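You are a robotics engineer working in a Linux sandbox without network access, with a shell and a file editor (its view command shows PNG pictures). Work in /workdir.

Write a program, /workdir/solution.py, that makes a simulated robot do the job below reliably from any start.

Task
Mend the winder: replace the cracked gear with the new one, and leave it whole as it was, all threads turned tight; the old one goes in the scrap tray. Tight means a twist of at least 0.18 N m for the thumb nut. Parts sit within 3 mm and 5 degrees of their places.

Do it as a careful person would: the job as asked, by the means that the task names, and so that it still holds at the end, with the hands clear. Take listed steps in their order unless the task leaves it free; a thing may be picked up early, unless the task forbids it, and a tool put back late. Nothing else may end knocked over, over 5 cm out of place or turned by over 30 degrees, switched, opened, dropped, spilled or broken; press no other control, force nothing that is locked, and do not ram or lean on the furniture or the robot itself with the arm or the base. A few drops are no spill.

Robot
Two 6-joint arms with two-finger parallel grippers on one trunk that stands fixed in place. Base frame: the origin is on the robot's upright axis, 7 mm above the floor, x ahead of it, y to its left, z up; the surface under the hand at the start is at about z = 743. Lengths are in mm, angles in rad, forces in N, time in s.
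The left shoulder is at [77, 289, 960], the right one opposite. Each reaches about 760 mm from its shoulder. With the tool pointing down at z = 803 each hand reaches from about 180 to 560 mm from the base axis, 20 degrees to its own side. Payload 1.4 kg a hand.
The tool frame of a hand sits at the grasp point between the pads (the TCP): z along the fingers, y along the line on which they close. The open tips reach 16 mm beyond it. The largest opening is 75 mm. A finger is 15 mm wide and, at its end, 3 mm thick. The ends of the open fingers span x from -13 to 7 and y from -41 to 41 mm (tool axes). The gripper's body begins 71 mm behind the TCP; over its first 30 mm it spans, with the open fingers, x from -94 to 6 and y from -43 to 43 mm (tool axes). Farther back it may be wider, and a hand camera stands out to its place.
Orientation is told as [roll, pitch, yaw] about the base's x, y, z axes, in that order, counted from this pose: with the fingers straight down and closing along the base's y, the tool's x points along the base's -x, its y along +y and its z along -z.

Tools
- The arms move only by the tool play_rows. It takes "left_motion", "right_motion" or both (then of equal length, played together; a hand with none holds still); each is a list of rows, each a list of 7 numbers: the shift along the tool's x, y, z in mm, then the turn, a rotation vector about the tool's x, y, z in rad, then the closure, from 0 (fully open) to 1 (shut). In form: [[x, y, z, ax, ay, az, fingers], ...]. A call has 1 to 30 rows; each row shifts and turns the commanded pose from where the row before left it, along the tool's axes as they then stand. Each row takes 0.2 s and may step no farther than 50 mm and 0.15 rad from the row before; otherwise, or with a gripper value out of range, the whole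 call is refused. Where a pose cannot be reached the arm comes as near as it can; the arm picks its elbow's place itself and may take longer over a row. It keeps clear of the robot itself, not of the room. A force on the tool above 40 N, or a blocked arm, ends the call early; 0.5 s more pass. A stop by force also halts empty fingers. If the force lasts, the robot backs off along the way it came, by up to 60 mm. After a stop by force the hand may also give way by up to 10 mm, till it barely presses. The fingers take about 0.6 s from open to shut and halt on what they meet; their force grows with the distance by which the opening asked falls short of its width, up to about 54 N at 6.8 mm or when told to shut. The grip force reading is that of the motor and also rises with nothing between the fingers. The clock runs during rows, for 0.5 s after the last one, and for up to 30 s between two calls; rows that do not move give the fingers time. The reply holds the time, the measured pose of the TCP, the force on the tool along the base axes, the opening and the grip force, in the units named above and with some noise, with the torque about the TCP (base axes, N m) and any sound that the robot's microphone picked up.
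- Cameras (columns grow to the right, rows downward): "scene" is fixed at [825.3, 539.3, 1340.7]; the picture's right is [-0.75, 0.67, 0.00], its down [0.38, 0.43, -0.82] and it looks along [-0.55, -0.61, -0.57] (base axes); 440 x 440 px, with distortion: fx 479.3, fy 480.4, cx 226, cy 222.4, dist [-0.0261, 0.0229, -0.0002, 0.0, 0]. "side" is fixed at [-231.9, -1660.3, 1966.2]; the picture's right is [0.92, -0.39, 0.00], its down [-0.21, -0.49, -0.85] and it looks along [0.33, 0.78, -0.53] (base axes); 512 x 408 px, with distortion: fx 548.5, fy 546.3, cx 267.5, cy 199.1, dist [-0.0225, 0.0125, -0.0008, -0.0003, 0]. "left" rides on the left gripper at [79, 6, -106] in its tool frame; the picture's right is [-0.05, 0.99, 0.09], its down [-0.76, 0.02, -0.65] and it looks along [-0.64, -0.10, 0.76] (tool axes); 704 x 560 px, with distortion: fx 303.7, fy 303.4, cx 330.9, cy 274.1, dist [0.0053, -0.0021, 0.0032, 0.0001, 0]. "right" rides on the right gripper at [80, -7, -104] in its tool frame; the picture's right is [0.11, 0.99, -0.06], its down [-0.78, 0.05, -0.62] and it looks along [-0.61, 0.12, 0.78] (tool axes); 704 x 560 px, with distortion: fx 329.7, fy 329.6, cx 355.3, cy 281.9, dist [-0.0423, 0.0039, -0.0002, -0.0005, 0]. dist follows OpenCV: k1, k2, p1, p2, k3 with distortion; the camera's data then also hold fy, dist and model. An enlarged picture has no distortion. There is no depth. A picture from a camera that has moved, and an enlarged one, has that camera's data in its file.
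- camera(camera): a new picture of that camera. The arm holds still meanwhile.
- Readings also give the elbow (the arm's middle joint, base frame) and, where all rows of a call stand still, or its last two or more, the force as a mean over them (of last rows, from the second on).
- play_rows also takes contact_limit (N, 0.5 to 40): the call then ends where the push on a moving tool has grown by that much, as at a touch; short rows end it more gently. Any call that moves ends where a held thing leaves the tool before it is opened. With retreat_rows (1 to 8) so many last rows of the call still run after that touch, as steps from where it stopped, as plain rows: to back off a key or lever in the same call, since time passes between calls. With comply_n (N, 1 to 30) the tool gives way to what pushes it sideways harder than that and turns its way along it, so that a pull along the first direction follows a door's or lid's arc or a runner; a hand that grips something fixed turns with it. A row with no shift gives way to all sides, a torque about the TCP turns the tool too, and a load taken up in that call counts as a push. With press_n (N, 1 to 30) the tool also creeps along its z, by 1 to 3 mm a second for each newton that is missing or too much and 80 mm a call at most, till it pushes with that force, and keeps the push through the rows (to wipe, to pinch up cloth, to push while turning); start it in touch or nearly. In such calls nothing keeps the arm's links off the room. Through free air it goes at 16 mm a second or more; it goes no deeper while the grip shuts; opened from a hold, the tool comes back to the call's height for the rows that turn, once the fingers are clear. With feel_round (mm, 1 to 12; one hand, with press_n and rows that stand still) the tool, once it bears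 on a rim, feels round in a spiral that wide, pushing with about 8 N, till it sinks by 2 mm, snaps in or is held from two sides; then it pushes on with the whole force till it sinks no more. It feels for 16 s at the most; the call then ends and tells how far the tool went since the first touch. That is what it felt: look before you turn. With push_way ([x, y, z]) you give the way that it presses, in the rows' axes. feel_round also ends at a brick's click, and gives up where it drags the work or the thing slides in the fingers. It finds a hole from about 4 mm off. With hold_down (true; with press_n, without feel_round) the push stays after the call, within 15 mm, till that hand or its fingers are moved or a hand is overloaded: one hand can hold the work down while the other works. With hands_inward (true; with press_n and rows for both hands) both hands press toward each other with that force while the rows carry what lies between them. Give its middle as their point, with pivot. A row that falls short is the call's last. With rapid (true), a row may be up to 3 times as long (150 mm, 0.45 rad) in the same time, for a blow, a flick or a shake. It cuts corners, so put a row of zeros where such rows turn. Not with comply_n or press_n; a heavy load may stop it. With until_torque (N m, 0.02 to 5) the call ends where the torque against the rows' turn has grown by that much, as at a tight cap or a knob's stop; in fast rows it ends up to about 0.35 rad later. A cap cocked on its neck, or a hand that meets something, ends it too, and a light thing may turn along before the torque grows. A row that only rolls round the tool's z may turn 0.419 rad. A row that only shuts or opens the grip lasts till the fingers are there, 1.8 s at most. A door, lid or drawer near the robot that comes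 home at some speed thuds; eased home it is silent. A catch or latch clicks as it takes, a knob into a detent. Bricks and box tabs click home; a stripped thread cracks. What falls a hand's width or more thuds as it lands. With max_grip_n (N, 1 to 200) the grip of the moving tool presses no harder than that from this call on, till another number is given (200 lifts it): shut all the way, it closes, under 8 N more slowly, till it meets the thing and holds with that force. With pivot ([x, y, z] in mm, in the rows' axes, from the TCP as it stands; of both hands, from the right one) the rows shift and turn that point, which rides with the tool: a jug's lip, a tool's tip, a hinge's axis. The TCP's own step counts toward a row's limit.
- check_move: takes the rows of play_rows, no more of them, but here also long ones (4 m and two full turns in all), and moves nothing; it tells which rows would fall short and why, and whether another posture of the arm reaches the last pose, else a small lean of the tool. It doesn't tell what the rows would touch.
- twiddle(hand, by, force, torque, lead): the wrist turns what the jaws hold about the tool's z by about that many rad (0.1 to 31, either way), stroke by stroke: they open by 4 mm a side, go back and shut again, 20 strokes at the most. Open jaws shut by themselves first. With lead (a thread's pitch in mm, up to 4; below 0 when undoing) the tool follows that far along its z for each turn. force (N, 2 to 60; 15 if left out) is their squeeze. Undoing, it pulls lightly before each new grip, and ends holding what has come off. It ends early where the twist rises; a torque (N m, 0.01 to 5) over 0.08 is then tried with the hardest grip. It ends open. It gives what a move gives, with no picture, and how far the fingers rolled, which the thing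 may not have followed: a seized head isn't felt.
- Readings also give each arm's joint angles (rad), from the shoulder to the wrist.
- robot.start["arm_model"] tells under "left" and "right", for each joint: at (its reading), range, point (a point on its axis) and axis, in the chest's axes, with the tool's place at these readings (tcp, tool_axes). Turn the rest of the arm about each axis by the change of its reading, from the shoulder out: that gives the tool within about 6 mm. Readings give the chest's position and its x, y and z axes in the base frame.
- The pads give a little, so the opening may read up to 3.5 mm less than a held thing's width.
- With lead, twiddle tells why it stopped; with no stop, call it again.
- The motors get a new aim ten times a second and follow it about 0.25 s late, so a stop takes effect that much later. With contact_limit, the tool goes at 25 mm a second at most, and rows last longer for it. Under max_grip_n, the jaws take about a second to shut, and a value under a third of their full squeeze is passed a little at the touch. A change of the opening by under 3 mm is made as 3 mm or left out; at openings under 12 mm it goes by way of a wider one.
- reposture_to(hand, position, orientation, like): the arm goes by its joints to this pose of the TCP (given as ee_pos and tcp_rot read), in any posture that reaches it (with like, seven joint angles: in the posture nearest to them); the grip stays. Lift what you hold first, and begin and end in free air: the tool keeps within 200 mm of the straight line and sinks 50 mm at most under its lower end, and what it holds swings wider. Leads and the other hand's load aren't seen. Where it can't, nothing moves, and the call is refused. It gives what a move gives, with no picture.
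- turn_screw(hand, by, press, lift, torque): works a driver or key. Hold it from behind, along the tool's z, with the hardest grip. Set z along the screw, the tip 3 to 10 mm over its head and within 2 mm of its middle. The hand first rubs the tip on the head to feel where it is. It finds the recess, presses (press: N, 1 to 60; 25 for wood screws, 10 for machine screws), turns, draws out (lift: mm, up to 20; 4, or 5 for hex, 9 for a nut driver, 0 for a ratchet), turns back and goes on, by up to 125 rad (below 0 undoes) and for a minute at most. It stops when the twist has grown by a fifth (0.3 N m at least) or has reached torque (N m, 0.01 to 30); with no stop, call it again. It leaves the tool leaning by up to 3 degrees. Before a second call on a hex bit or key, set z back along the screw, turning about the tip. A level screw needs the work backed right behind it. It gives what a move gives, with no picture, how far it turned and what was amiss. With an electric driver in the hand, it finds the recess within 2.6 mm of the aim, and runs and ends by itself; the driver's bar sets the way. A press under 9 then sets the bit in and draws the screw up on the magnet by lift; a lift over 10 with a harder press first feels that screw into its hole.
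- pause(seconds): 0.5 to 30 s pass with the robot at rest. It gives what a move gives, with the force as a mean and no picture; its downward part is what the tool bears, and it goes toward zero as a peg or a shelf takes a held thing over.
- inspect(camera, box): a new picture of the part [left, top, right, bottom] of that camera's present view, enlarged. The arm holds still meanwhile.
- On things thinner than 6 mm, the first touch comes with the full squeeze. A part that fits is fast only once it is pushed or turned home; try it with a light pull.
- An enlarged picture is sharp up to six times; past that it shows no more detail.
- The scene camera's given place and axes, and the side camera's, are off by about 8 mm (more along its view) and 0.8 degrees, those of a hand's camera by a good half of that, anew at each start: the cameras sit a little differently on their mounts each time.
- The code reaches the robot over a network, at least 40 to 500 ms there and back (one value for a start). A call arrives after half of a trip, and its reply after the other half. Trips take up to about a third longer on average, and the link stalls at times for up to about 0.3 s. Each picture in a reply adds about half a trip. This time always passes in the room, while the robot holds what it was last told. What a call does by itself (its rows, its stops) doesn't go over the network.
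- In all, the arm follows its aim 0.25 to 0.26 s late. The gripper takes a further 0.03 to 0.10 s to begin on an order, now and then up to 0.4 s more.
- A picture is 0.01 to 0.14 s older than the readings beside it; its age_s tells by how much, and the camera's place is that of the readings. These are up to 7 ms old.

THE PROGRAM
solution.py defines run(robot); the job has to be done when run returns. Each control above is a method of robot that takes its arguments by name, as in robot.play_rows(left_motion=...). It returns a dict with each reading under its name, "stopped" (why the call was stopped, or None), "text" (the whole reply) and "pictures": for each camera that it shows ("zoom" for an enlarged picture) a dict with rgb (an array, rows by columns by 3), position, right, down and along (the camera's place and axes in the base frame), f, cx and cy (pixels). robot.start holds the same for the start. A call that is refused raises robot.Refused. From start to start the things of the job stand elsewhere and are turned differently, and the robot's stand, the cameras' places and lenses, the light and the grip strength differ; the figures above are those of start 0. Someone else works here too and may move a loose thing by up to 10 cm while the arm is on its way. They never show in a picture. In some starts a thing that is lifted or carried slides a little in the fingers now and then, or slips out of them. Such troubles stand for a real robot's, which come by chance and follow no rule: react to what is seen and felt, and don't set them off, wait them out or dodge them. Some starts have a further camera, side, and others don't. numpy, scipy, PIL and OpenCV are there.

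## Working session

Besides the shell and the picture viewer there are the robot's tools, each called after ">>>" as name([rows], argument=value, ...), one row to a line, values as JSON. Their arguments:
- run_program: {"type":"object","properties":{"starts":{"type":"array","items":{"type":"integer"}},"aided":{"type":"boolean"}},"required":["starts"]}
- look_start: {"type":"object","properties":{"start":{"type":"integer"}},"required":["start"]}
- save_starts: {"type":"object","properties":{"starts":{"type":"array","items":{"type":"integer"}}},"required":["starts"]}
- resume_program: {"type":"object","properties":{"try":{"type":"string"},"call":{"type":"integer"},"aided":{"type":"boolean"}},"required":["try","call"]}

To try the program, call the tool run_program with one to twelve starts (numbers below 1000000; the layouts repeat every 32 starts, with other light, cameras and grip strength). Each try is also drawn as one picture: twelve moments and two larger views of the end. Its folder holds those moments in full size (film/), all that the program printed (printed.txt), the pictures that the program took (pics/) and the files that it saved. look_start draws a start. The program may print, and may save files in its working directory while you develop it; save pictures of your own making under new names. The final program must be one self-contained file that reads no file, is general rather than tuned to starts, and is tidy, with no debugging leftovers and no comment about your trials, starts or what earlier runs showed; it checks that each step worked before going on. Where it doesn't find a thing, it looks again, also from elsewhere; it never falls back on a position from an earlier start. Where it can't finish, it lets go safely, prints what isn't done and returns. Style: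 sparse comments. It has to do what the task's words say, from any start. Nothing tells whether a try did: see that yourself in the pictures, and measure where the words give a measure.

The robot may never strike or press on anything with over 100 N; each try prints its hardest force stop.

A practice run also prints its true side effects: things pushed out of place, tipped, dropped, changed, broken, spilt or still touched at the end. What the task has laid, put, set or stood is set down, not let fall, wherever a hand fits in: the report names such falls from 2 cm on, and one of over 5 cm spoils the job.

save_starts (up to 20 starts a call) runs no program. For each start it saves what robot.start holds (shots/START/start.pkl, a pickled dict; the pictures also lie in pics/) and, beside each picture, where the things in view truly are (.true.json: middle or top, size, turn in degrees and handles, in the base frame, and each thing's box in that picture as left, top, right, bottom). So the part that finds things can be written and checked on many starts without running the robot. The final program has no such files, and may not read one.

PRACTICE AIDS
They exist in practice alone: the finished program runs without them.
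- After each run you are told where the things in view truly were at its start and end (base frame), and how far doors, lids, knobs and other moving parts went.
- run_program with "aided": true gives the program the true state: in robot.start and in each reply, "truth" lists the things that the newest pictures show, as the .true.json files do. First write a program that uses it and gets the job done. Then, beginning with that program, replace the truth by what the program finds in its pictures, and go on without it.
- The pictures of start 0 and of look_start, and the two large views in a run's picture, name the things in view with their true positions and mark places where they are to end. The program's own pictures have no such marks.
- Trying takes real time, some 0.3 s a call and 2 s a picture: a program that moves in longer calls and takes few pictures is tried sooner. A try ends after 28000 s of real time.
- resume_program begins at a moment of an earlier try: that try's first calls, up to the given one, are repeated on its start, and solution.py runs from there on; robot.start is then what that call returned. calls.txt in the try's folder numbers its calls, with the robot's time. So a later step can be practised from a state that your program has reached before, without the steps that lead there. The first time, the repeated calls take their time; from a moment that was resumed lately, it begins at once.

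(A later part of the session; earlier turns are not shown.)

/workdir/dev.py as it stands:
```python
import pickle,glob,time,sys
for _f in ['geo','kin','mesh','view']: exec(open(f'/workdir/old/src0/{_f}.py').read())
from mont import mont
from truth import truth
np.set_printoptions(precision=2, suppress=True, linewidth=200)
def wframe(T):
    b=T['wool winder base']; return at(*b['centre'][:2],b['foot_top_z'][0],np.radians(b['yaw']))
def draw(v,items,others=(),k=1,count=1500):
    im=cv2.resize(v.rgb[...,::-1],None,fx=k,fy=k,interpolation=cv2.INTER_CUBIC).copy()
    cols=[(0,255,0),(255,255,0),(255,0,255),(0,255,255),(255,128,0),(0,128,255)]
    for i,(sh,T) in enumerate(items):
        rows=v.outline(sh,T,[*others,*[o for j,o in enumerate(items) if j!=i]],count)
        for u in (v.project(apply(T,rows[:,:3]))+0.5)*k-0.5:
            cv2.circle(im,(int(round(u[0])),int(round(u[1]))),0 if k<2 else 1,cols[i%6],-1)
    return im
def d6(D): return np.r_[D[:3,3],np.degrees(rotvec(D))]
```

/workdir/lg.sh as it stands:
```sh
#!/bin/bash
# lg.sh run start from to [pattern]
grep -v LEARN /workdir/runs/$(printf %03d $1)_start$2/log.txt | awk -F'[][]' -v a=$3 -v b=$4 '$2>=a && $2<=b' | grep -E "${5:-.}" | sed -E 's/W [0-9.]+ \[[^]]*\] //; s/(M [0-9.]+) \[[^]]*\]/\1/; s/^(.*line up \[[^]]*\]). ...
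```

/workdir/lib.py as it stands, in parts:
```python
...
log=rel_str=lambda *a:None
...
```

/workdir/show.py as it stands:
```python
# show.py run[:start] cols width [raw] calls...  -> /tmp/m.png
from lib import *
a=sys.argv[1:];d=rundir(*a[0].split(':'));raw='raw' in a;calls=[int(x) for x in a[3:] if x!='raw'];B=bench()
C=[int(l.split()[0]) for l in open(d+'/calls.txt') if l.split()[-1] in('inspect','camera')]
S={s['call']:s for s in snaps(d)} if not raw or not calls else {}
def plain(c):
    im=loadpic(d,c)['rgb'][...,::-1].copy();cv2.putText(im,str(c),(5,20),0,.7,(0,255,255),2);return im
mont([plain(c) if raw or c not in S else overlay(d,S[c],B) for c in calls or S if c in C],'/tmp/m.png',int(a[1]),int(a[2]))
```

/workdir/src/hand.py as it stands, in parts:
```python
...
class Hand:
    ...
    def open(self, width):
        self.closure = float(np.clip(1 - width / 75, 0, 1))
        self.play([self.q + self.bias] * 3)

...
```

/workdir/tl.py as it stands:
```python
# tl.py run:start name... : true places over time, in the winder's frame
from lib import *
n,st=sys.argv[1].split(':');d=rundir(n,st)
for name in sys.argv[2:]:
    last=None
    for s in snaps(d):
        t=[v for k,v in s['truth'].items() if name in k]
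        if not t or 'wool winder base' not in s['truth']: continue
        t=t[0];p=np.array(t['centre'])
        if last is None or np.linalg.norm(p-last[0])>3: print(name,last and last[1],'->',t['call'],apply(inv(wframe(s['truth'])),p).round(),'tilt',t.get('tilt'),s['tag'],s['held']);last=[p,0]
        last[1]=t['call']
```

```bash
cd /workdir && cat src/view.py; cat src/shapes.py | sed -n 55,82p; ./py show.py 40:92 3 520 24 25 73 90 108 128
```

```text
class View:
    """One picture, free of distortion. Poses given to it are in the camera's frame."""

    def __init__(self, pic):
        rgb = np.ascontiguousarray(pic["rgb"], dtype=np.uint8)
        self.f, self.c = float(pic["f"]), np.array([pic["cx"], pic["cy"]], float)
        if pic.get("dist") is not None:
            K = np.array([[self.f, 0, self.c[0]], [0, pic["fy"], self.c[1]], [0, 0, 1]])
            plain = K.copy()
            plain[1, 1] = self.f
            dist = np.array(pic["dist"], float)
            maps = cv2.initUndistortRectifyMap(K, dist, None, plain, rgb.shape[1::-1], cv2.CV_32F)
            rgb = cv2.remap(rgb, *maps, cv2.INTER_LINEAR, borderMode=cv2.BORDER_REPLICATE)
        self.size = np.array(rgb.shape[1::-1])
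        self.smooth = cv2.GaussianBlur(rgb.astype(np.float32), (0, 0), 0.9)
        axes = np.array([pic["right"], pic["down"], pic["along"]], float).T
        self.pose = pose(rot(rotvec(axes)), pic["position"])
        self.maps, self.free = {}, np.ones(rgb.shape[:2], np.float32)

    def warmth(self):
        """The same view with wood bright and all that is grey or white dark, whatever the shading."""
        twin, (red, _, blue) = copy(self), np.moveaxis(self.smooth, 2, 0)
        twin.smooth, twin.maps = np.dstack([80 + 300 * (red - blue) / (red + blue + 20)] * 3), {}
        return twin

    def project(self, P):
        return self.f * P[..., :2] / np.maximum(P[..., 2:], 1.0) + self.c

    def colours(self, uv):
        uv = np.asarray(uv, np.float32)
        return cv2.remap(self.smooth, uv[..., 0], uv[..., 1], cv2.INTER_LINEAR, borderMode=cv2.BORDER_REPLICATE)

    def blank(self, items):
        """Leaves what these shapes cover out of all searches."""
        free = np.ones_like(self.free)
        for P in [apply(T, solid.edges[:, 0]) for shape, T in items for solid in shape if len(solid.faces)]:
            if P[:, 2].min() > 10:
                cv2.fillConvexPoly(free, cv2.convexHull(self.project(P).astype(np.int32)), 0)
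        self.maps, self.free = {}, self.free * cv2.erode(free, np.ones((9, 9)))

    def outline(self, shape, T, others=(), count=500, border=3):
        """Points on the visible edges of a shape: place, direction, outward side and contrast's sign."""
        eye = inv(T)[:3, 3]
        drawn = [s for s in shape if s.drawn]
        E = np.concatenate([s.edges for s in drawn])
        facing = np.einsum("ijk,ik->ij", E[:, 2:], eye - E[:, 0]) > 0
        rim = facing[:, 0] != facing[:, 1]
        tone = np.concatenate([np.full(len(s.edges), s.tone) for s in drawn]) * rim
        sharp = np.concatenate([s.sharp for s in drawn])
        ends = apply(T, E[:, :2])
        index = np.flatnonzero((rim | sharp & facing.any(1)) & (ends[..., 2].min(1) > 15))
        if not len(index):
            return np.zeros((0, 12))
        uv = self.project(ends[index])
        length = np.minimum(np.linalg.norm(uv[:, 1] - uv[:, 0], axis=1), 4000)
        total = np.cumsum(length)
        s = np.arange(1.0, total[-1], max(2.0, total[-1] / (12 * count)))
        k = np.searchsorted(total, s)
        part, k = 1 - (total[k] - s) / length[k], index[k]
        P = E[k, 0] + part[:, None] * (E[k, 1] - E[k, 0])
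        rows = np.c_[P, unit(E[k, 1] - E[k, 0]), unit(E[k, 2] + E[k, 3]), tone[k], k, part]
        uv = self.project(apply(T, P))
        rows = rows[np.all((uv > border) & (uv < self.size - 1 - border), 1)]
        rows = rows[np.unique(np.linspace(0, len(rows) - 1, min(len(rows), 2 * count)).astype(int))]
        for solids, S in [*others, (shape, T)]:
            D = inv(S) @ T
            origin, Q = apply(D, eye), apply(D, rows[:, :3])
            seen = np.ones(len(rows), bool)
            for solid in solids:
                seen[seen] = ~solid.hides(origin, Q[seen])
            rows = rows[seen]
        return rows

    def normals(self, rows, T):
        P = apply(T, rows[:, :3])
        uv = self.project(P)
        t = unit(self.project(P + 0.1 * rows[:, 3:6] @ T[:3, :3].T) - uv)
        n = np.c_[-t[:, 1], t[:, 0]]
        out = self.project(P + 0.1 * rows[:, 6:9] @ T[:3, :3].T) - uv
        return uv, n * np.where(np.sum(n * out, 1) < 0, -1, 1)[:, None]

    def crossings(self, uv, n, tone, reach):
        """The strongest picture edges along each normal: offsets in pixels and weights."""
        s = np.arange(-reach - 2, reach + 3)
        t = np.c_[n[:, 1], -n[:, 0]]
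        lines = [self.colours((uv + d * t)[:, None] + s[None, :, None] * n[:, None]) for d in (-2, 0, 2)]
        line = sum(lines) / 3
        slope = (line[:, 2:] - line[:, :-2]) / 2
        g = np.linalg.norm(slope, axis=2)
        askew = np.linalg.norm(lines[2] - lines[0], axis=2)[:, 2:-2] / 4
        a, b, c = g[:, :-2], g[:, 1:-1], g[:, 2:]
        peak = (b >= a) & (b > c) & (b > 1.8 * askew)
        offset = s[2:-2] + 0.5 * (a - c) / np.minimum(a - 2 * b + c, -1e-6) * peak
        faint = 1.5 + 0.02 * line[:, 2:-2].mean(2)
        weight = peak * b ** 2 / (b ** 2 + faint ** 2) * (b > 0.5 * faint)
        weight *= np.where(tone[:, None] * slope[:, 1:-1].sum(2) > 0, 0.2, 1)
        best = np.argsort(-weight, 1)[:, :5]
        return np.take_along_axis(offset, best, 1), np.take_along_axis(weight, best, 1)

    def edge_maps(self, scale):
        """Nearness to picture edges, for twelve directions, at a coarser scale."""
        if scale not in self.maps:
            small = cv2.resize(self.smooth, None, fx=1 / scale, fy=1 / scale, interpolation=cv2.INTER_AREA)
            gx, gy = cv2.Scharr(small, -1, 1, 0) / 32, cv2.Scharr(small, -1, 0, 1) / 32
            xx, yy, xy = (gx * gx).sum(2), (gy * gy).sum(2), (gx * gy).sum(2)
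            angle, g = 0.5 * np.arctan2(2 * xy, xx - yy), np.hypot(xx - yy, 2 * xy)
            strength = g / (g + (2.5 + 0.03 * small.mean(2)) ** 2 + 0.5 * cv2.dilate(g, np.ones((3, 3))))
            strength *= cv2.resize(self.free, g.shape[::-1])
            maps = []
            for k in range(12):
                m = cv2.GaussianBlur(1.5 * strength * np.cos(angle - k * np.pi / 12) ** 12, (0, 0), 0.8)
                maps.append((m - 0.7 * cv2.blur(m, (11, 11))).astype(np.float32))
            self.maps[scale] = np.array(maps)
        return self.maps[scale]

    def slide(self, items, reach, hiders=(), scale=3, count=120):
        """Best match of shapes shifted together by up to reach pixels: its score and the shift in space."""
        found = []
        for shape, T in items:
            rows = self.outline(shape, T, [*hiders, *[o for o in items if o[0] is not shape]], count, -reach // 2)
            found.append(np.column_stack([*self.normals(rows, T), apply(T, rows[:, :3])]))
        found = np.concatenate(found)
        if len(found) < 12:
            return 0.0, np.eye(4)
        maps = self.edge_maps(scale)
        bins = np.round(np.arctan2(found[:, 3], found[:, 2]) * 12 / np.pi).astype(int) % 12
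        r = int(np.ceil(reach / scale))
        votes = np.zeros((2 * r + 1, 2 * r + 1), np.float32)
        for k, (u, v) in zip(bins, np.round((found[:, :2] + 0.5) / scale - 0.5).astype(int) - r):
            patch = maps[k, max(v, 0):max(v + 2 * r + 1, 0), max(u, 0):max(u + 2 * r + 1, 0)]
            votes[max(-v, 0):, max(-u, 0):][:patch.shape[0], :patch.shape[1]] += patch
        votes *= 1 - 0.15 * np.add.outer(*[np.linspace(-1, 1, 2 * r + 1) ** 2] * 2)
        v, u = np.unravel_index(votes.argmax(), votes.shape)
        a = found[:, 4:].mean(0)
        b = np.r_[(self.project(a) + scale * np.array([u - r, v - r]) - self.c) / self.f, 1]
        return float(votes.max() / (len(found) + 20)), pose(p=b * a[2] - a)


class Guess:
    """A shape's pose in the camera's frame, to be refined. Slack is its spread about the prior."""

    def __init__(self, shape, T, slack, prior=None, about=(0, 0, 0)):
        self.shape, self.pose, self.slack = shape, T, np.array(slack, float)
        self.prior = T if prior is None else prior
        self.about = pose(p=about)
        self.score, self.count, self.sides = 0.0, 0, np.zeros((2, 8))

    def rate(self, hits, uv, normal):
        outward = normal * np.sign(np.sum(normal * (uv - uv.mean(0)), 1, keepdims=True))
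        facing = np.maximum(outward @ circle(1, n=8).T, 0) ** 2
        self.score, self.sides = float(hits.mean()), np.array([hits @ facing, facing.sum(0)])

    def weakest(self, unseen):
        """The score of the side that fits worst; a side out of sight counts as given."""
        return float(np.min((self.sides[0] + 3 * unseen * self.score) / (self.sides[1] + 3)))

    def offset(self):
        return gap(self.pose @ self.about, self.prior @ self.about)


def refine(view, guesses, axes, hiders=(), sway=(1e-5,) * 6, pivot=np.zeros(3), reaches=(12, 6, 3), count=200):
    """Fits the guesses to the picture's edges. Slacks count along the given axes; sway is the slack of
    them all together, about the pivot. Returns how they moved together, and how surely."""
    n = 6 * len(guesses)
    turn = np.kron(np.eye(2), axes)
    stiff = block_diag(*[turn @ np.diag(1 / np.square(s)) @ turn.T for s in [*[g.slack for g in guesses], sway]])
    scene = np.eye(4)
    for reach in reaches:
        found = []
        for i, g in enumerate(guesses):
            rows = view.outline(g.shape, g.pose, [*hiders, *[(o.shape, o.pose) for o in guesses if o is not g]], count)
            g.score, g.count, g.sides = 0.0, len(rows), np.zeros((2, 8))
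            if len(rows) > 3:
                uv, normal = view.normals(rows, g.pose)
                found.append((i, g, rows, uv, normal, *view.crossings(uv, normal, rows[:, 9], reach)))
        for width in np.geomspace(reach / 2, reach / 4, 5):
            H = stiff.copy()
            b = -stiff @ np.concatenate([g.offset() for g in guesses] + [gap(scene @ pose(p=pivot), pose(p=pivot))])
            for i, g, rows, uv, normal, offset, weight in found:
                Q = apply(g.pose, rows[:, :3])
                r = offset - np.sum((view.project(Q) - uv) * normal, 1)[:, None]
                w = weight ** 2 * np.exp(-0.5 * (r / width) ** 2)
                w /= (w.sum(1, keepdims=True) + 0.2) * (3 * width) ** 2
                d = view.f / Q[:, 2:] * np.c_[normal, -np.sum(normal * Q[:, :2], 1) / Q[:, 2]]
                J = np.c_[d, np.cross(Q - (g.pose @ g.about)[:3, 3], d), d, np.cross(Q - pivot, d)]
                k = np.r_[6 * i:6 * i + 6, n:n + 6]
                H[np.ix_(k, k)] += J.T @ (J * w.sum(1)[:, None])
                b[k] += J.T @ (w * r).sum(1)
                g.rate((weight * np.exp(-0.5 * (r / 1.3) ** 2)).max(1), uv, normal)
            step = np.linalg.solve(H, b)
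            shift = nudge(np.eye(4), step[n:], pivot)
            scene = shift @ scene
            for g, own in zip(guesses, step[:n].reshape(-1, 6)):
                g.pose, g.prior = shift @ nudge(g.pose, own, (g.pose @ g.about)[:3, 3]), shift @ g.prior
    return scene, np.sqrt(np.diag(turn.T @ np.linalg.inv(H)[n:, n:] @ turn))
def tray_shape():
    rim = prism(rounded(64.5, 49.5, 10), 27, 27.2, tone=-1, creased=False)
    rim.faces = rim.faces[:0]
    walls = [rect(-63, -61, -44, 44), rect(61, 63, -44, 44), rect(-59, 59, -48, -46), rect(-59, 59, 46, 48)]
    floor = prism(rounded(62, 47, 9), 0, TRAY_FLOOR - 1, drawn=False)
    return [rim, floor, *[prism(wall, 0, 26, drawn=False) for wall in walls]]


def finger_shape(opening):
    levels = [(-61, -89, 3.7, 29.3), (-36, -55, 2.2, 17.7), (-11.6, -30.8, 0.75, 7.8), (16, -7.2, 0.1, 2.95)]
    fingers = [Solid(*[(rect(back, 5.1, *sorted(s * (opening / 2 + np.array([inner, outer])))), z)
                       for z, back, inner, outer in levels], tone=-1, creased=False) for s in (1, -1)]
    return [*fingers, prism(rect(-120, 8, -90, 90), -100, -54, drawn=False)]


def leaflet_shape():
    return [prism(rect(-217, 217, y - 8, 193), 0, 1.95 * y) for y in range(3, 136, 6)]


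def leaflet_rim(beyond):
    along, up = np.clip(circle(1.5, n=72), -1, 1).T
    return np.outer(along, (210 + beyond, 0, 0)) + np.outer(148.5 + up * (148.5 + beyond), (0, 0.454, 0.891))


def winder_sketch():
    return [prism(rounded(120, 68, 15.5, 3), 3, 17), lathe((60, 29), (60, 30), x=WHEEL_X),
            prism(rect(-116, 116, -19, 19), 33, 41), lathe((22, 46), (17.5, 128), x=GEAR_X),
            lathe((13.2, 46), (13.2, 61), x=STUD_X)]
```

View /tmp/m.png

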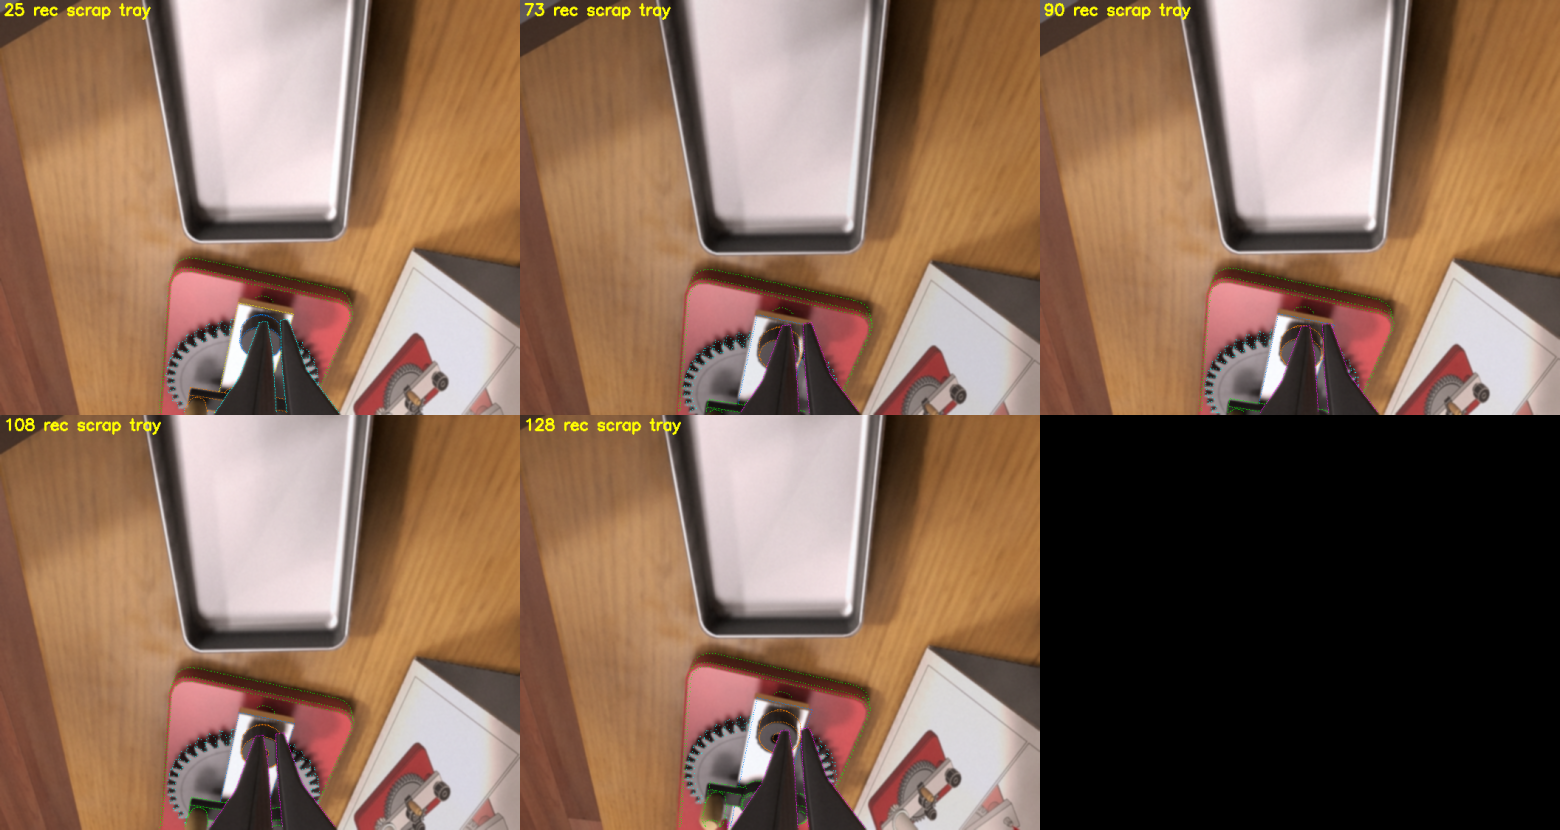

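```bash
cd /workdir && ./lg.sh 40 58 590 680 | head -60; ./py tl.py 40:58 crank | tail; ./lg.sh 40 58 370 440 | head -60
```

```text
[592] LOOK left thumb nut True M 0.71 [-102. -0. 40.6] y0.0 t0.0 TRUE [-102 1 41] y136 t0
[592] reach miss [0.18 -1.03 1.01 -0.12 -0.11 0.03]
[592] CHECKPOINT screw on the thumb nut 1554 1400.8
[596] LOOK right winder True [0. 0. 0.] y0.0 t0.0 TRUE [446 -107 759] y-35 t0
[597] square [0.74 0.45 0.37 0.28 0.25 0.23 0.2 0.24 0.34 0.45 0.75 0.45 0.37 0.28 0.25 0.23 0.2 0.24 0.34 0.45]
[597] TURN OF large gear [-27. -0. 20.] y-89.9 t0.0 TRUE [-27 0 20] y0 t0
[599] LOOK right scrap tray True M 0.55 [-278.5 141.2 5. ] y169.0 t0.5 TRUE [-276 136 0] y-11 t0
[600] LOOK right cracked gear True M 0.58 [-275.7 139.6 8.3] y34.7 t0.6 TRUE [-274 137 4] y35 t0
[601] LOOK right crank True M 0.65 [-180.5 31.2 2.2] y15.0 t0.6 TRUE [-177 25 1] y15 t0
[602] LOOK right cone True M 0.73 [-166.5 136.4 3.2] y30.0 t0.6 TRUE [-163 130 0] y30 t0
[605] LOOK right crank True M 0.62 [-181.3 32.3 1.6] y15.1 t0.6 TRUE [-177 25 1] y15 t0
[605] reach miss [4.93 -5.31 35.33 -0.86 0.46 -0.57]
[608] LOOK right crank True M 0.64 [-181.6 32.7 1.2] y15.1 t0.5 TRUE [-177 25 1] y15 t0
[608] reach miss [7.27 -5.13 -1.4 -0.58 0.59 0.23]
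[611] LOOK right crank False M 0.06 [-181.6 32.7 1.2] y15.1 t0.5 TRUE [-205 20 -2] y-179 t95
[612] LOOK right crank False M 0.15 [-181.6 32.7 1.2] y15.1 t0.5 TRUE [-205 20 -2] y-179 t95
[612] MISHAP the crank isn't seen
[617] LOOK left winder True [0. 0. 0.] y0.0 t0.0 TRUE [446 -107 759] y-35 t0
[618] LOOK left crank False M 0.08 [-181.6 32.7 1.2] y15.1 t0.5 TRUE [-209 27 -10] y168 t109
[620] REC crank False [-193. 35. 0.] M 0.13 1601
[621] REC crank False [-191. 147. -0.] M 0.13 1603
[622] REC crank False [-204. 267. 0.] M 0.09 1604
[626] LOOK right winder True [0. 0. 0.] y0.0 t0.0 TRUE [446 -107 759] y-35 t0
[627] LOOK right crank False M 0.09 [-181.6 32.7 1.2] y15.1 t0.5 TRUE [-209 27 -10] y168 t109
[629] REC crank False [-194. 38. 0.] M 0.17 1618
[630] REC crank False [-193. 151. 0.] M 0.16 1620
[631] REC crank False [-394. 35. 0.] M 0.08 1621
[632] REC crank False [-434. 112. 0.] M 0.08 1623
[633] REC crank False [-490. 167. 0.] M 0.08 1624
[637] LOOK left winder True [0. 0. 0.] y0.0 t0.0 TRUE [446 -107 759] y-35 t0
[638] REC crank False [-181. 32. 10.] M 0.28 1643
[641] recognise crank 0.45 True [-191.7 25.2 22.7] y2.4 t119.0 TRUE [-209 27 -10] y168 t109
[641] REC crank False [-192. 31. 0.] M 0.45 1664
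[642] REC crank False [-182. 150. 0.] M 0.26 1673
[643] REC crank False [-328. 97. 0.] M 0.18 1685
[645] REC crank False [-382. 119. 0.] M 0.20 1700
[646] REC crank False [-349. 280. 0.] M 0.11 1716
[648] REC crank False [-80. -0. 0.] M 0.28 1739
[649] REC crank False [-60. 85. 0.] M 0.16 1762
[651] REC crank False [-279. 142. 4.] M 0.17 1781
[653] REC crank False [0. -0. 0.] M 0.27 1802
[654] REC crank False [60. 85. 0.] M 0.19 1824
[655] REC crank False [80. -0. 0.] M 0.11 1844
[659] LOOK right winder True [0. 0. 0.] y0.0 t0.0 TRUE [446 -107 759] y-35 t0
[661] recognise crank 0.51 True [-191.2 25.6 18.6] y-3.3 t109.3 TRUE [-209 27 -10] y168 t109
[661] REC crank True [-181. 32. 10.] M 0.51 1872
[661] upright 1.9071387168727436 None
[663] LOOK right winder True [0. 0. 0.] y0.0 t0.0 TRUE [446 -107 759] y-35 t0
[667] LOOK left winder True [0. 0. 0.] y0.0 t0.0 TRUE [446 -107 759] y-35 t0
[668] upright 1.9071387168727436 None
[671] LOOK right winder True [0. 0. 0.] y0.0 t0.0 TRUE [446 -107 759] y-35 t0
[675] LOOK left winder True [0. 0. 0.] y0.0 t0.0 TRUE [446 -107 759] y-35 t0
[676] FAILED File "solution.py", line 2184, in run job.persist(*step); job.done = k + 1; checkpoint(job, name) ~~~~~~~~~~~^^^^^^^ File "solution.py", line 2040, in persis
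crank None -> 8 [-27.   0.  62.] tilt 0 winder None
crank 100 -> 103 [-26.   1.  91.] tilt 0 crank crank
crank 103 -> 105 [-180.   27.   40.] tilt 0 crank crank
crank 105 -> 108 [-178.   26.   21.] tilt 0 crank crank
crank 608 -> 611 [-205.   20.   15.] tilt 95 crank None
crank 612 -> 617 [-209.   27.   12.] tilt 109 winder None
[370] LOOK right bridge True M 0.81 [-0.9 -0.9 46.2] y0.4 t0.8 TRUE [-2 -1 46] y0 t1
[370] START ON bridge [-1.26 -0.28 13.19 0.64 0.51 0.38] [-0.8 -0.4 0.1]
[372] LOOK right bridge True M 0.78 [1.3 0.1 32.4] y-0.2 t0.5 TRUE [0 0 33] y0 t0
[372] push home 0 0 [1.09 -0.67 -0.64 0.39 -0.37 -0.21] [-0.3 0.9 0.5]
[376] LOOK right bridge True M 0.80 [0.9 -0.2 32.5] y-0.2 t0.0 TRUE [0 0 33] y0 t0
[376] FITTED bridge [0.59 -0.66 -0.46 0.05 -0.01 -0.2 ]
[376] CHECKPOINT put back the bridge 984 906.3
[381] LOOK left scrap tray True M 0.88 [-277.3 138.5 0.8] y169.5 t0.6 TRUE [-277 137 0] y-11 t0
[382] LOOK left cracked gear True M 0.60 [-274.1 135.6 4.9] y34.8 t0.2 TRUE [-274 137 4] y35 t0
[383] LOOK left thumb nut True M 0.63 [-256. 33.5 -1.4] y-113.1 t0.2 TRUE [-256 33 0] y-88 t0
[384] LOOK left crank True M 0.69 [-178.1 27.2 -0.1] y15.2 t0.2 TRUE [-178 26 1] y15 t0
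[385] LOOK left cone True M 0.73 [-164.3 132.4 -0. ] y29.9 t0.3 TRUE [-164 131 0] y30 t0
[388] LOOK left thumb nut True M 0.41 [-255.9 30.5 0.9] y-109.1 t0.2 TRUE [-256 33 0] y-88 t0
[388] reach miss [2.5 2.86 25.8 -0.24 0.44 -0.67]
[391] LOOK left thumb nut False M 0.31 [-255.9 30.5 0.9] y-109.1 t0.2 TRUE [-256 33 0] y-88 t0
[392] LOOK left thumb nut False M 0.32 [-255.9 30.5 0.9] y-109.1 t0.2 TRUE [-256 33 0] y-88 t0
[392] MISHAP the thumb nut isn't seen
[395] LOOK left winder True [0. 0. 0.] y0.0 t0.0 TRUE [446 -108 759] y-35 t0
[396] LOOK left thumb nut True M 0.66 [-255.3 32.6 -1.5] y-107.5 t0.3 TRUE [-256 33 0] y-88 t0
[399] LOOK left scrap tray True M 0.88 [-277.2 138.2 0.6] y169.4 t0.6 TRUE [-277 137 0] y-11 t0
[400] LOOK left cracked gear True M 0.60 [-274. 135.3 4.8] y34.7 t0.3 TRUE [-274 137 4] y35 t0
[401] LOOK left thumb nut True M 0.63 [-255.7 32.9 -2.3] y-106.5 t0.3 TRUE [-256 33 0] y-88 t0
[402] LOOK left crank True M 0.67 [-178.2 26.7 -0.5] y15.1 t0.2 TRUE [-178 26 1] y15 t0
[403] LOOK left cone True M 0.75 [-164.1 131.9 -0.5] y29.8 t0.3 TRUE [-164 131 0] y30 t0
[406] LOOK left thumb nut True M 0.42 [-255.3 30.1 0.4] y-106.9 t0.1 TRUE [-256 33 0] y-88 t0
[406] reach miss [1.6 3.28 24.28 -0.06 -0.08 -0.43]
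[409] LOOK left thumb nut False M 0.31 [-255.3 30.1 0.4] y-106.9 t0.1 TRUE [-256 33 0] y-88 t0
[410] LOOK left thumb nut False M 0.29 [-255.3 30.1 0.4] y-106.9 t0.1 TRUE [-256 33 0] y-88 t0
[410] MISHAP the thumb nut isn't seen
[413] LOOK left winder True [0. 0. 0.] y0.0 t0.0 TRUE [446 -108 759] y-35 t0
[414] LOOK left thumb nut True M 0.65 [-255.2 32.6 -1.8] y-106.9 t0.3 TRUE [-256 33 0] y-88 t0
[417] LOOK left scrap tray True M 0.87 [-277.5 138.6 0.5] y169.5 t0.6 TRUE [-277 137 0] y-11 t0
[418] LOOK left cracked gear True M 0.64 [-274.3 135.7 4.7] y34.8 t0.3 TRUE [-274 137 4] y35 t0
[419] LOOK left thumb nut True M 0.63 [-256. 33.2 -2.3] y-106.9 t0.1 TRUE [-256 33 0] y-88 t0
[420] LOOK left crank True M 0.68 [-178.5 27.2 -0.6] y15.2 t0.3 TRUE [-178 26 1] y15 t0
[421] LOOK left cone True M 0.75 [-164.5 132.4 -0.6] y29.8 t0.3 TRUE [-164 131 0] y30 t0
[424] LOOK left thumb nut True M 0.43 [-255.3 30.3 0.2] y-106.2 t0.0 TRUE [-256 33 0] y-88 t0
[424] reach miss [1.96 2.19 23.4 -0.17 -0.12 -0.54]
[427] LOOK left thumb nut False M 0.31 [-255.3 30.3 0.2] y-106.2 t0.0 TRUE [-256 33 0] y-88 t0
[428] LOOK left thumb nut False M 0.30 [-255.3 30.3 0.2] y-106.2 t0.0 TRUE [-256 33 0] y-88 t0
[428] MISHAP the thumb nut isn't seen
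[431] LOOK left winder True [0. 0. 0.] y0.0 t0.0 TRUE [446 -108 759] y-35 t0
[432] LOOK left thumb nut True M 0.66 [-255. 32.4 -1.8] y-105.2 t0.4 TRUE [-256 33 0] y-88 t0
[435] LOOK left scrap tray True M 0.88 [-277.5 138.3 0.5] y169.4 t0.6 TRUE [-277 137 0] y-11 t0
[436] LOOK left cracked gear True M 0.63 [-274.3 135.5 4.7] y34.7 t0.3 TRUE [-274 137 4] y35 t0
[437] LOOK left thumb nut True M 0.60 [-256. 33. -2.3] y-106.3 t0.1 TRUE [-256 33 0] y-88 t0
[438] LOOK left crank True M 0.69 [-178.6 26.9 -0.5] y15.2 t0.3 TRUE [-178 26 1] y15 t0
[439] LOOK left cone True M 0.74 [-164.6 132.1 -0.5] y29.7 t0.2 TRUE [-164 131 0] y30 t0
```

```bash
cd /workdir && ./lg.sh 40 58 440 460 | head -20; awk -F'[][]' '$2>=602 && $2<=612' runs/040_start58/log.txt | cut -c1-260; ./py show.py 40:58 3 520 388 391 392 605 608 611
```

```text
[442] LOOK left thumb nut True M 0.36 [-255.1 30.8 0.1] y-105.2 t0.2 TRUE [-256 33 0] y-88 t0
[442] reach miss [0.62 2.99 23.31 0.2 -0.08 -0.02]
[445] LOOK left thumb nut True M 0.36 [-255.1 31.1 0.3] y-105.2 t0.1 TRUE [-256 33 0] y-88 t0
[445] reach miss [-0.02 -0.19 0.33 -0.16 -0.04 0.16]
[447] lift 0 [0.93 -1.42 1.54 -0.33 -0.13 0.01]
[448] LOOK left thumb nut True M 0.50 [-257. 32. 17.2] y-105.0 t0.7 TRUE [-258 33 17] y-88 t0
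[450] LOOK left thumb nut True M 0.56 [-101.1 -5.6 66. ] y92.2 t1.0 TRUE [-102 -6 66] y34 t1
[453] LOOK left thumb nut True M 0.56 [-100.8 -2. 51.3] y92.1 t0.3 TRUE [-101 -2 52] y33 t1
[453] line up [-0.15 -2.31 -1.39 -0.22 -0.16 0.43]
[456] LOOK left thumb nut True M 0.53 [-102.3 -1. 52.1] y92.0 t0.3 TRUE [-102 -1 52] y33 t1
[456] line up [-0.84 -0.69 -0.61 -0.27 -0.09 0.3 ]
[459] LOOK left thumb nut True M 0.53 [-101.7 -0.4 52. ] y92.1 t0.2 TRUE [-102 -1 52] y33 t0
[459] line up [0.01 -0.45 -0.65 0.16 -0.06 0.4 ]
[602] LOOK right cone True M 0.73 [-3.5 26.8 1.2 -0.1 -0.2 -0.1] [-166.5 136.4 3.2] y30.0 t0.6 TRUE [-163 130 0] y30 t0
[605] LOOK right crank True M 0.62 [2.1 0.2 0.3 0.2 -0. 0.1] [-181.3 32.3 1.6] y15.1 t0.6 TRUE [-177 25 1] y15 t0
[605] reach miss [4.93 -5.31 35.33 -0.86 0.46 -0.57]
[606] LEARN right [0.91 -1.08 1.62 -0.94 0.02 -0.05] [-1 -1 -1 1 -1 -1] [4. -8. 15. -24. -14. -23.] [23. -7. 17. -18. -1. -17.] [-11. -36. -18. 21. -17. -12.]
[607] LEARN right [0.93 -1.01 1.66 -1.06 0.03 -0.04] [1 1 1 -1 1 1] [37. 68. 63. -138. 13. -3.] [22. -17. 23. -22. -6. -23.] [9. 29. 21. -25. 19. 17.]
[608] LOOK right crank True M 0.64 [-0.1 0.5 -0.4 -0.1 -0. -0. ] [-181.6 32.7 1.2] y15.1 t0.5 TRUE [-177 25 1] y15 t0
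[608] reach miss [7.27 -5.13 -1.4 -0.58 0.59 0.23]
[609] LEARN right [0.92 -1.03 1.65 -1.01 0.01 -0.05] [-1 -1 -1 1 -1 -1] [10. -41. 5. 20. -24. -40.] [23. -9. 25. -6. -5. -9.] [-11. -41. -18. 21. -18. -23.]
[610] LEARN right [0.93 -1.01 1.66 -1.05 0.03 -0.04] [1 1 1 -1 1 1] [37. 18. 39. -46. 9. 5.] [12. -7. 7. -2. -3. -22.] [19. 19. 32. -36. 15. 17.]
[611] LOOK right crank False M 0.06 [1.9 -0.1 -0.1 -0.2 0. -3.5] [-181.6 32.7 1.2] y15.1 t0.5 TRUE [-205 20 -2] y-179 t95
[612] LOOK right crank False M 0.15 [26.3 16.2 -1.1 0.1 -0.1 0.8] [-181.6 32.7 1.2] y15.1 t0.5 TRUE [-205 20 -2] y-179 t95
[612] MISHAP the crank isn't seen
```

View /tmp/m.png

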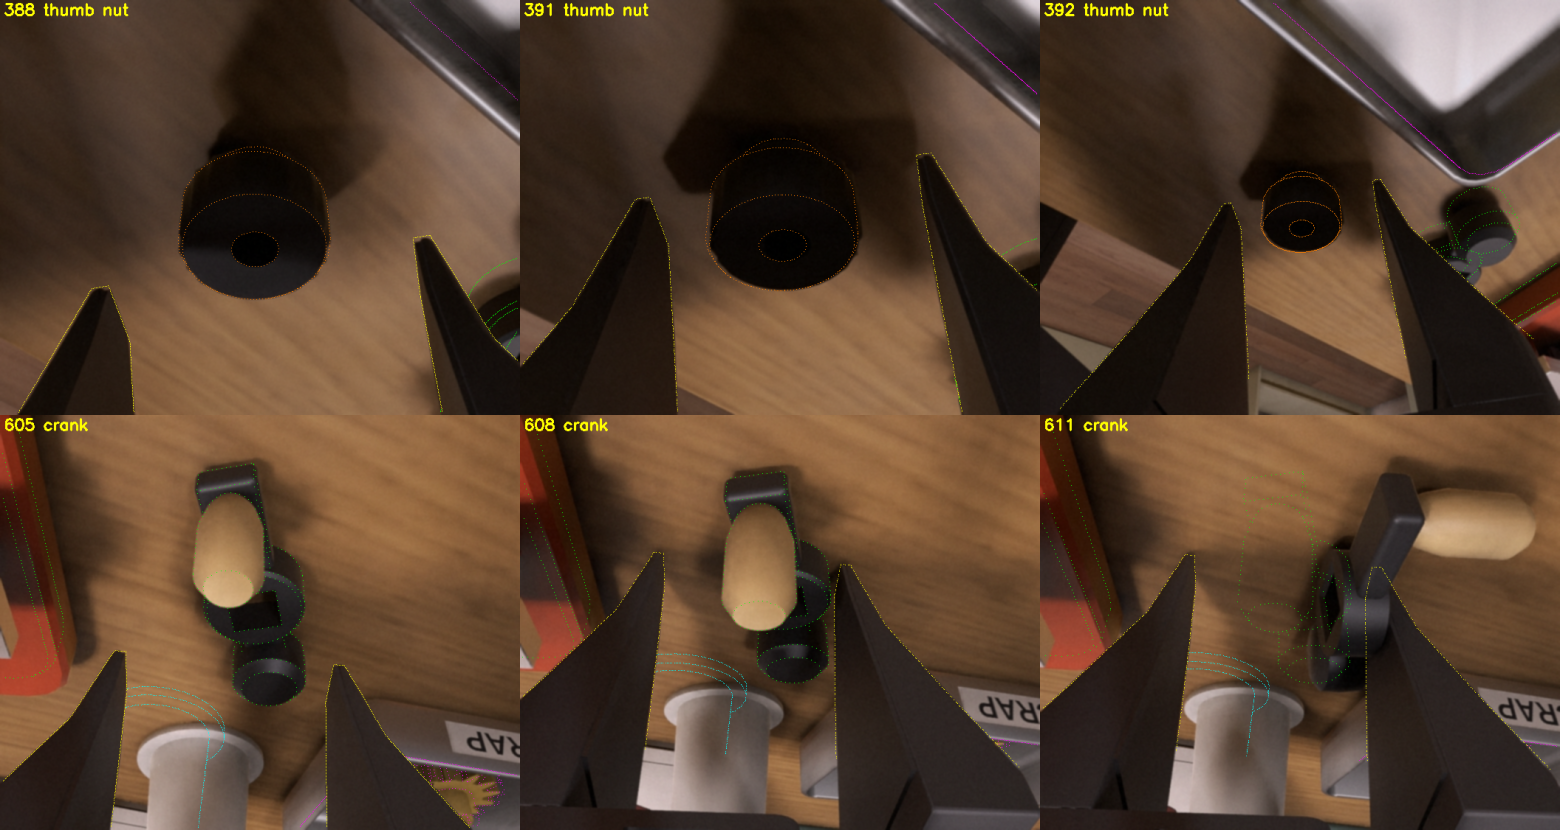

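```bash
cd /workdir && cat src/dev.py; grep -E "TEXT|LEARN right" runs/040_start58/log.txt | awk -F'[][]' '$2>=340' | cut -c1-200 | head -40
```

```text
import pickle, time, os
np.set_printoptions(precision=2, suppress=True, linewidth=200)
DEG = np.array([1, 1, 1, 57.3, 57.3, 57.3])
LOG = open('log.txt', 'w')
ST = dict(call=0, truth={}, t0=time.time())
def log(*a): print(' '.join(' '.join(map(str, (f"[{ST['call']}]", *a))).split()).replace('[ ', '['), file=LOG, flush=True)
def d6(D): return np.r_[D[:3, 3], np.degrees(rotvec(D))]
NAMES = {'winder': 'wool winder base', 'bridge': 'gear bridge', 'cone': 'winding cone'}
class Spy:
    def __init__(s, r):
        s.r = r; s.start = r.start; s.Refused = r.Refused; s.note(r.start)
    def note(s, rep):
        for t in rep.get('truth') or []:
            if 'centre' in t: ST['truth'][t['name']] = dict(t, call=ST['call'])
    def __getattr__(s, name):
        def f(**k):
            ST['call'] += 1
            rep = getattr(s.r, name)(**k); s.note(rep); ST['t'] = rep.get('t', ST.get('t'))
            for p in (rep.get('pictures') or {}).values(): ST['pic'] = p
            extra = [l for l in rep['text'].split('\n') if l and not l.startswith(('t:', 'left_', 'right_', 'chest', 'left joints allow', 'right joints allow'))]
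            if any('left the tool' in l for l in extra): log('SLIP', ST['t'])
            if extra and name not in ('inspect', 'camera'): log('   TEXT', name, extra)
            return rep
        return f
def true_pose(name):
    t = ST['truth'][NAMES.get(name, name)]
    return at(*t['centre'][:2], t['foot_top_z'][0], np.radians(t['yaw']))
def rel_str(job, thing, old=False):
    P = inv(job.base.pose) @ thing.pose
    s = f"{P[:3, 3].round(1)} y{np.degrees(yaw_of(P)):.1f} t{np.degrees(tilt_of(P)):.1f}"
    t = ST['truth'].get(NAMES.get(thing.name, thing.name))
    if t and (old or t['call'] == ST['call']) and 'wool winder base' in ST['truth']:
        Q = inv(true_pose('winder')) @ true_pose(thing.name) @ at(y=-97 * (thing.name == 'leaflet')) if thing is not job.base else true_pose('winder')
        s += f" TRUE {Q[:3, 3].round().astype(int)} y{np.degrees(yaw_of(Q)):.0f} t{t['tilt']}"
    return s
def pstr(T): return f"{T[:3, 3].round(1)} yaw {np.degrees(yaw_of(T)):.1f} tilt {np.degrees(tilt_of(T)):.1f}"
def snap(job, hand, tag=''):
    with open('snaps.pkl', 'ab') as f:
        pickle.dump(dict(call=ST['call'], tag=tag, side=hand.side, camera=hand.camera, mount=hand.mount, width=float(hand.reading('width')),
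                         q=hand.q, errors=hand.errors, cov=hand.cov, held=hand.held and hand.held.name, grip=hand.grip,
                         poses={t.name: t.pose for t in job.known()}, seated=[t.name for t in job.known() if t.seated],
                         flags={t.name: (t.lost, t.askew, t.fallen) for t in job.things}, truth={k: v for k, v in ST['truth'].items()}), f)
def wrap_method(cls, name, after):
    old = getattr(cls, name)
    def f(self, *a, **k):
        r = old(self, *a, **k); after(self, r, *a, **k); return r
    setattr(cls, name, f)
def _look(self, r, hand, thing, *a, **k):
    snap(self, hand, thing.name)
    log('LOOK', hand.side, thing.name, r, ST.pop('w', ''), ST.pop('m', ''), rel_str(self, thing))
wrap_method(Sight, 'look', _look)
def _mw(self, r, hand, view, point, doubt):
    c = hand.camera
    ST['w'] = f"W {r[0]:.2f} {(gap(c @ inv(r[1]) @ inv(c) @ pose(p=point), pose(p=point)) * DEG).round(1)}"
wrap_method(Sight, 'match_winder', _mw)
def _m(self, r, hand, view, thing, starts, *a, **k): ST['m'] = f"M {r[0]:.2f} {(gap(r[1], starts[0]) * DEG).round(1)}"
wrap_method(Sight, 'match', _m)
def _r(self, r, hand, thing, place): snap(self, hand, 'rec ' + thing.name); log('REC', thing.name, r, apply(inv(self.base.pose), place).round(), ST.pop('m', '')[:6], round(time.time() - ST['t0']))
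wrap_method(Search, 'recognise', _r)
def checkpoint(job, tag):
    st = dict(call=ST['call'], truth=ST['truth'], extra={k: v for k, v in job.__dict__.items() if isinstance(v, (np.ndarray, float, int))},
              hands=[{k: (v.name if k == 'held' and v else v) for k, v in h.__dict__.items() if k not in ('robot', 'reply', 'chain', 'lens')} for h in job.hands],
              chains=[h.chain.__dict__ for h in job.hands], lens=[dict(f=h.lens.f, cx=h.lens.c[0], cy=h.lens.c[1], right=[1, 0, 0], down=[0, 1, 0], along=[0, 0, 1], position=[0, 0, 0]) for h in job.hands],
              things={t.name: (t.pose, t.seated, t.lost, t.askew, t.fallen) for t in job.things})
    pickle.dump(st, open(f"ck_{ST['call']}.pkl", 'wb')); log('CHECKPOINT', tag, round(time.time() - ST['t0']), ST.get('t'))
def resume(robot):
    import base64, zlib
    st = pickle.loads(zlib.decompress(base64.b64decode(STATE))); ST['call'], ST['truth'] = st['call'], st['truth']
    def init(self, robot, side):
        i = side == 'right'; self.__dict__.update(st['hands'][i]); self.robot, self.reply = robot, robot.start
        self.chain = Chain.__new__(Chain); self.chain.__dict__.update(st['chains'][i]); self.lens = View(dict(st['lens'][i], rgb=np.zeros((560, 704, 3))))
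    Hand.__init__ = init
    job = Job(Spy(robot)); job.__dict__.update(st['extra'])
    rep = job.robot.pause(seconds=0.5)
    for t in job.things:
        t.pose, t.seated, t.lost, t.askew, t.fallen = (*st['things'][t.name], False, False)[:5]
        for h in job.hands:
            h.reply = rep
            if h.held == t.name: h.held = t
    return job
[347] LEARN right [0. -0.75 1.12 -0.74 -0.15 -0.55] [-1 -1 -1 1 -1 -1] [-12. 3. -5. 1. -18. -22.] [0. 5. 6. -9. 1. -2.] [-9. -42. -24. 28. -15. -12.]
[348] LEARN right [0.01 -0.71 1.15 -0.81 -0.14 -0.54] [1 1 1 -1 1 1] [14. 43. 36. -77. 15. 12.] [-1. 3. -5. -1. 0. 0.] [10. 35. 15. -26. 19. 9.]
[350] LEARN right [0. -0.73 1.14 -0.77 -0.15 -0.55] [-1 -1 -1 1 -1 -1] [-13. -15. -21. 34. -13. -14.] [-3. 5. -1. 2. 2. -3.] [-9. -42. -19. 22. -14. -13.]
[351] LEARN right [0.02 -0.71 1.15 -0.81 -0.14 -0.54] [1 1 1 -1 1 1] [11. 25. 13. -32. 16. 11.] [-0. 2. 1. -1. 3. 5.] [9. 37. 12. -27. 19. 10.]
[356] LEARN right [0.02 -0.75 1.12 -0.73 -0.14 -0.54] [-0.02 -1. -1. 1. 0.01 0.02] [-0. -18. -16. 34. 0. 0.] [-0. -9. 6. 6. 2. 1.] [-1. -39. -20. 23. 4. -1.]
[359] LEARN right [0.49 -1. 1.35 -0.57 -0.28 -1.18] [-1 -1 -1 1 -1 -1] [-18. 9. -4. 28. -19. -16.] [4. 6. 7. -7. -5. -1.] [-11. -40. -16. 28. -13. -15.]
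[360] LEARN right [0.51 -0.99 1.38 -0.61 -0.27 -1.17] [1 1 1 -1 1 1] [18. 23. 31. -48. 9. 13.] [-1. 1. 2. 9. -4. 1.] [9. 33. 13. -28. 21. 13.]
[362] LEARN right [0.49 -1. 1.35 -0.57 -0.28 -1.18] [-1 -1 -1 1 -1 -1] [-11. -14. -25. 52. -18. -16.] [-3. 1. -1. -0. 0. 5.] [-8. -40. -11. 22. -16. -16.]
[363] LEARN right [0.51 -0.99 1.37 -0.61 -0.27 -1.17] [1 1 1 -1 1 1] [11. 18. 23. -41. 14. 19.] [-1. -7. 12. -6. 2. 1.] [9. 34. 14. -22. 18. 14.]
[365] LEARN right [0.5 -1. 1.35 -0.57 -0.28 -1.18] [-1 -1 -1 1 -1 -1] [-14. -20. -17. 39. -10. -14.] [-1. 7. -5. 2. -2. 1.] [-10. -39. -12. 22. -16. -13.]
[366] LEARN right [0.51 -0.99 1.37 -0.61 -0.27 -1.17] [1 1 1 -1 1 1] [13. 23. 20. -39. 12. 15.] [2. 2. -2. 1. -1. 3.] [8. 30. 23. -26. 20. 15.]
[375] LEARN right [0.51 -1. 1.37 -0.61 -0.28 -1.17] [-0.05 -1. -1. 1. 0.01 0.05] [-1. -48. -55. 104. 0. 1.] [0. -5. -4. -4. -1. -1.] [-1. -34. -15. 24. 1. 3.]
[552] TEXT play_rows ['stopped in row 9 (left hand): the torque grew by the amount asked; the commanded pose is now the measured one']
[606] LEARN right [0.91 -1.08 1.62 -0.94 0.02 -0.05] [-1 -1 -1 1 -1 -1] [4. -8. 15. -24. -14. -23.] [23. -7. 17. -18. -1. -17.] [-11. -36. -18. 21. -17. -12.]
[607] LEARN right [0.93 -1.01 1.66 -1.06 0.03 -0.04] [1 1 1 -1 1 1] [37. 68. 63. -138. 13. -3.] [22. -17. 23. -22. -6. -23.] [9. 29. 21. -25. 19. 17.]
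[609] LEARN right [0.92 -1.03 1.65 -1.01 0.01 -0.05] [-1 -1 -1 1 -1 -1] [10. -41. 5. 20. -24. -40.] [23. -9. 25. -6. -5. -9.] [-11. -41. -18. 21. -18. -23.]
[610] LEARN right [0.93 -1.01 1.66 -1.05 0.03 -0.04] [1 1 1 -1 1 1] [37. 18. 39. -46. 9. 5.] [12. -7. 7. -2. -3. -22.] [19. 19. 32. -36. 15. 17.]
[613] LEARN right [0.91 -1.17 1.48 -0.7 0.03 -0.01] [-0.06 -1. -1. 1. 0.02 0.06] [-2. -174. -176. 350. 1. 2.] [5. -9. 20. 4. -1. -5.] [8. -48. -18. 17. -4. -11.]
```

```bash
cd /workdir && cat > /tmp/a.py <<'EOF'
import glob,re,numpy as np
A={True:[],False:[]}
for f in sorted(glob.glob('runs/03[279]_*/log.txt')+glob.glob('runs/040_*/log.txt')):
    dirty={'left':False,'right':False}; last=None; n=0
    for l in open(f):
        m=re.search(r'stopped in row \d+ \((left|right) hand',l)
        if m:
            for s in dirty: dirty[s]= s!=m.group(1)
        m=re.search(r'LEARN (left|right) \[.*?\] \[(.*?)\] \[.*?\] \[(.*?)\]',l)
        if m:
            s=m.group(1); way=np.array(m.group(2).split(),float)
            if not np.all(abs(way)==1): continue
            n = n+1 if s==last else 0
            last=s
            if n==1: A[dirty[s]].append(np.array(m.group(3).split(),float))
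for k,v in A.items():
    v=np.array(v); print(k,len(v),np.sqrt((v**2).mean(0)).round(1),np.median(abs(v),0))
EOF
./py /tmp/a.py; ./py tl.py 40:58 "winding cone" | tail -5; ./lg.sh 40 58 60 90 "cone" | head
```

```text
True 41 [ 5.6 15.8 28.7 18.9  5.4  7.2] [ 2. 13. 21. 16.  3.  3.]
False 188 [2.1 4.9 8.2 6.4 2.9 2.7] [1. 3. 5. 4. 2. 2.]
winding cone None -> 8 [55.  0. 86.] tilt 0 winder None
winding cone 71 -> 74 [ 56.  -1. 111.] tilt 2 cone cone
winding cone 74 -> 77 [-148.  108.   61.] tilt 1 cone cone
winding cone 77 -> 80 [-142.  109.   45.] tilt 0 cone cone
winding cone 112 -> 119 [-164.  131.   44.] tilt 0 scrap tray None
[65] LOOK right cone True M 0.65 [55. 0. 42.] y-0.1 t0.0 TRUE [55 0 42] y0 t0
[68] LOOK right cone True M 0.59 [55. 0. 42.] y-0.1 t0.0 TRUE [55 0 42] y0 t0
[71] LOOK right cone True M 0.62 [55. 0. 42.] y-0.1 t0.0 TRUE [55 0 42] y0 t0
[74] LOOK right cone True M 0.61 [54.2 -1.6 66.6] y-0.3 t1.8 TRUE [56 -1 66] y0 t2
[77] LOOK right cone True M 0.67 [-152. 114.9 18.7] y29.9 t0.6 TRUE [-148 108 17] y30 t1
[80] LOOK right cone True M 0.76 [-147.6 116.8 2. ] y30.0 t0.4 TRUE [-142 109 0] y30 t0
[84] LOOK right cone True M 0.77 [-148.5 116.2 2. ] y30.0 t0.8 TRUE [-142 109 0] y30 t0
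[85] CHECKPOINT take off the cone 266 206.3
```

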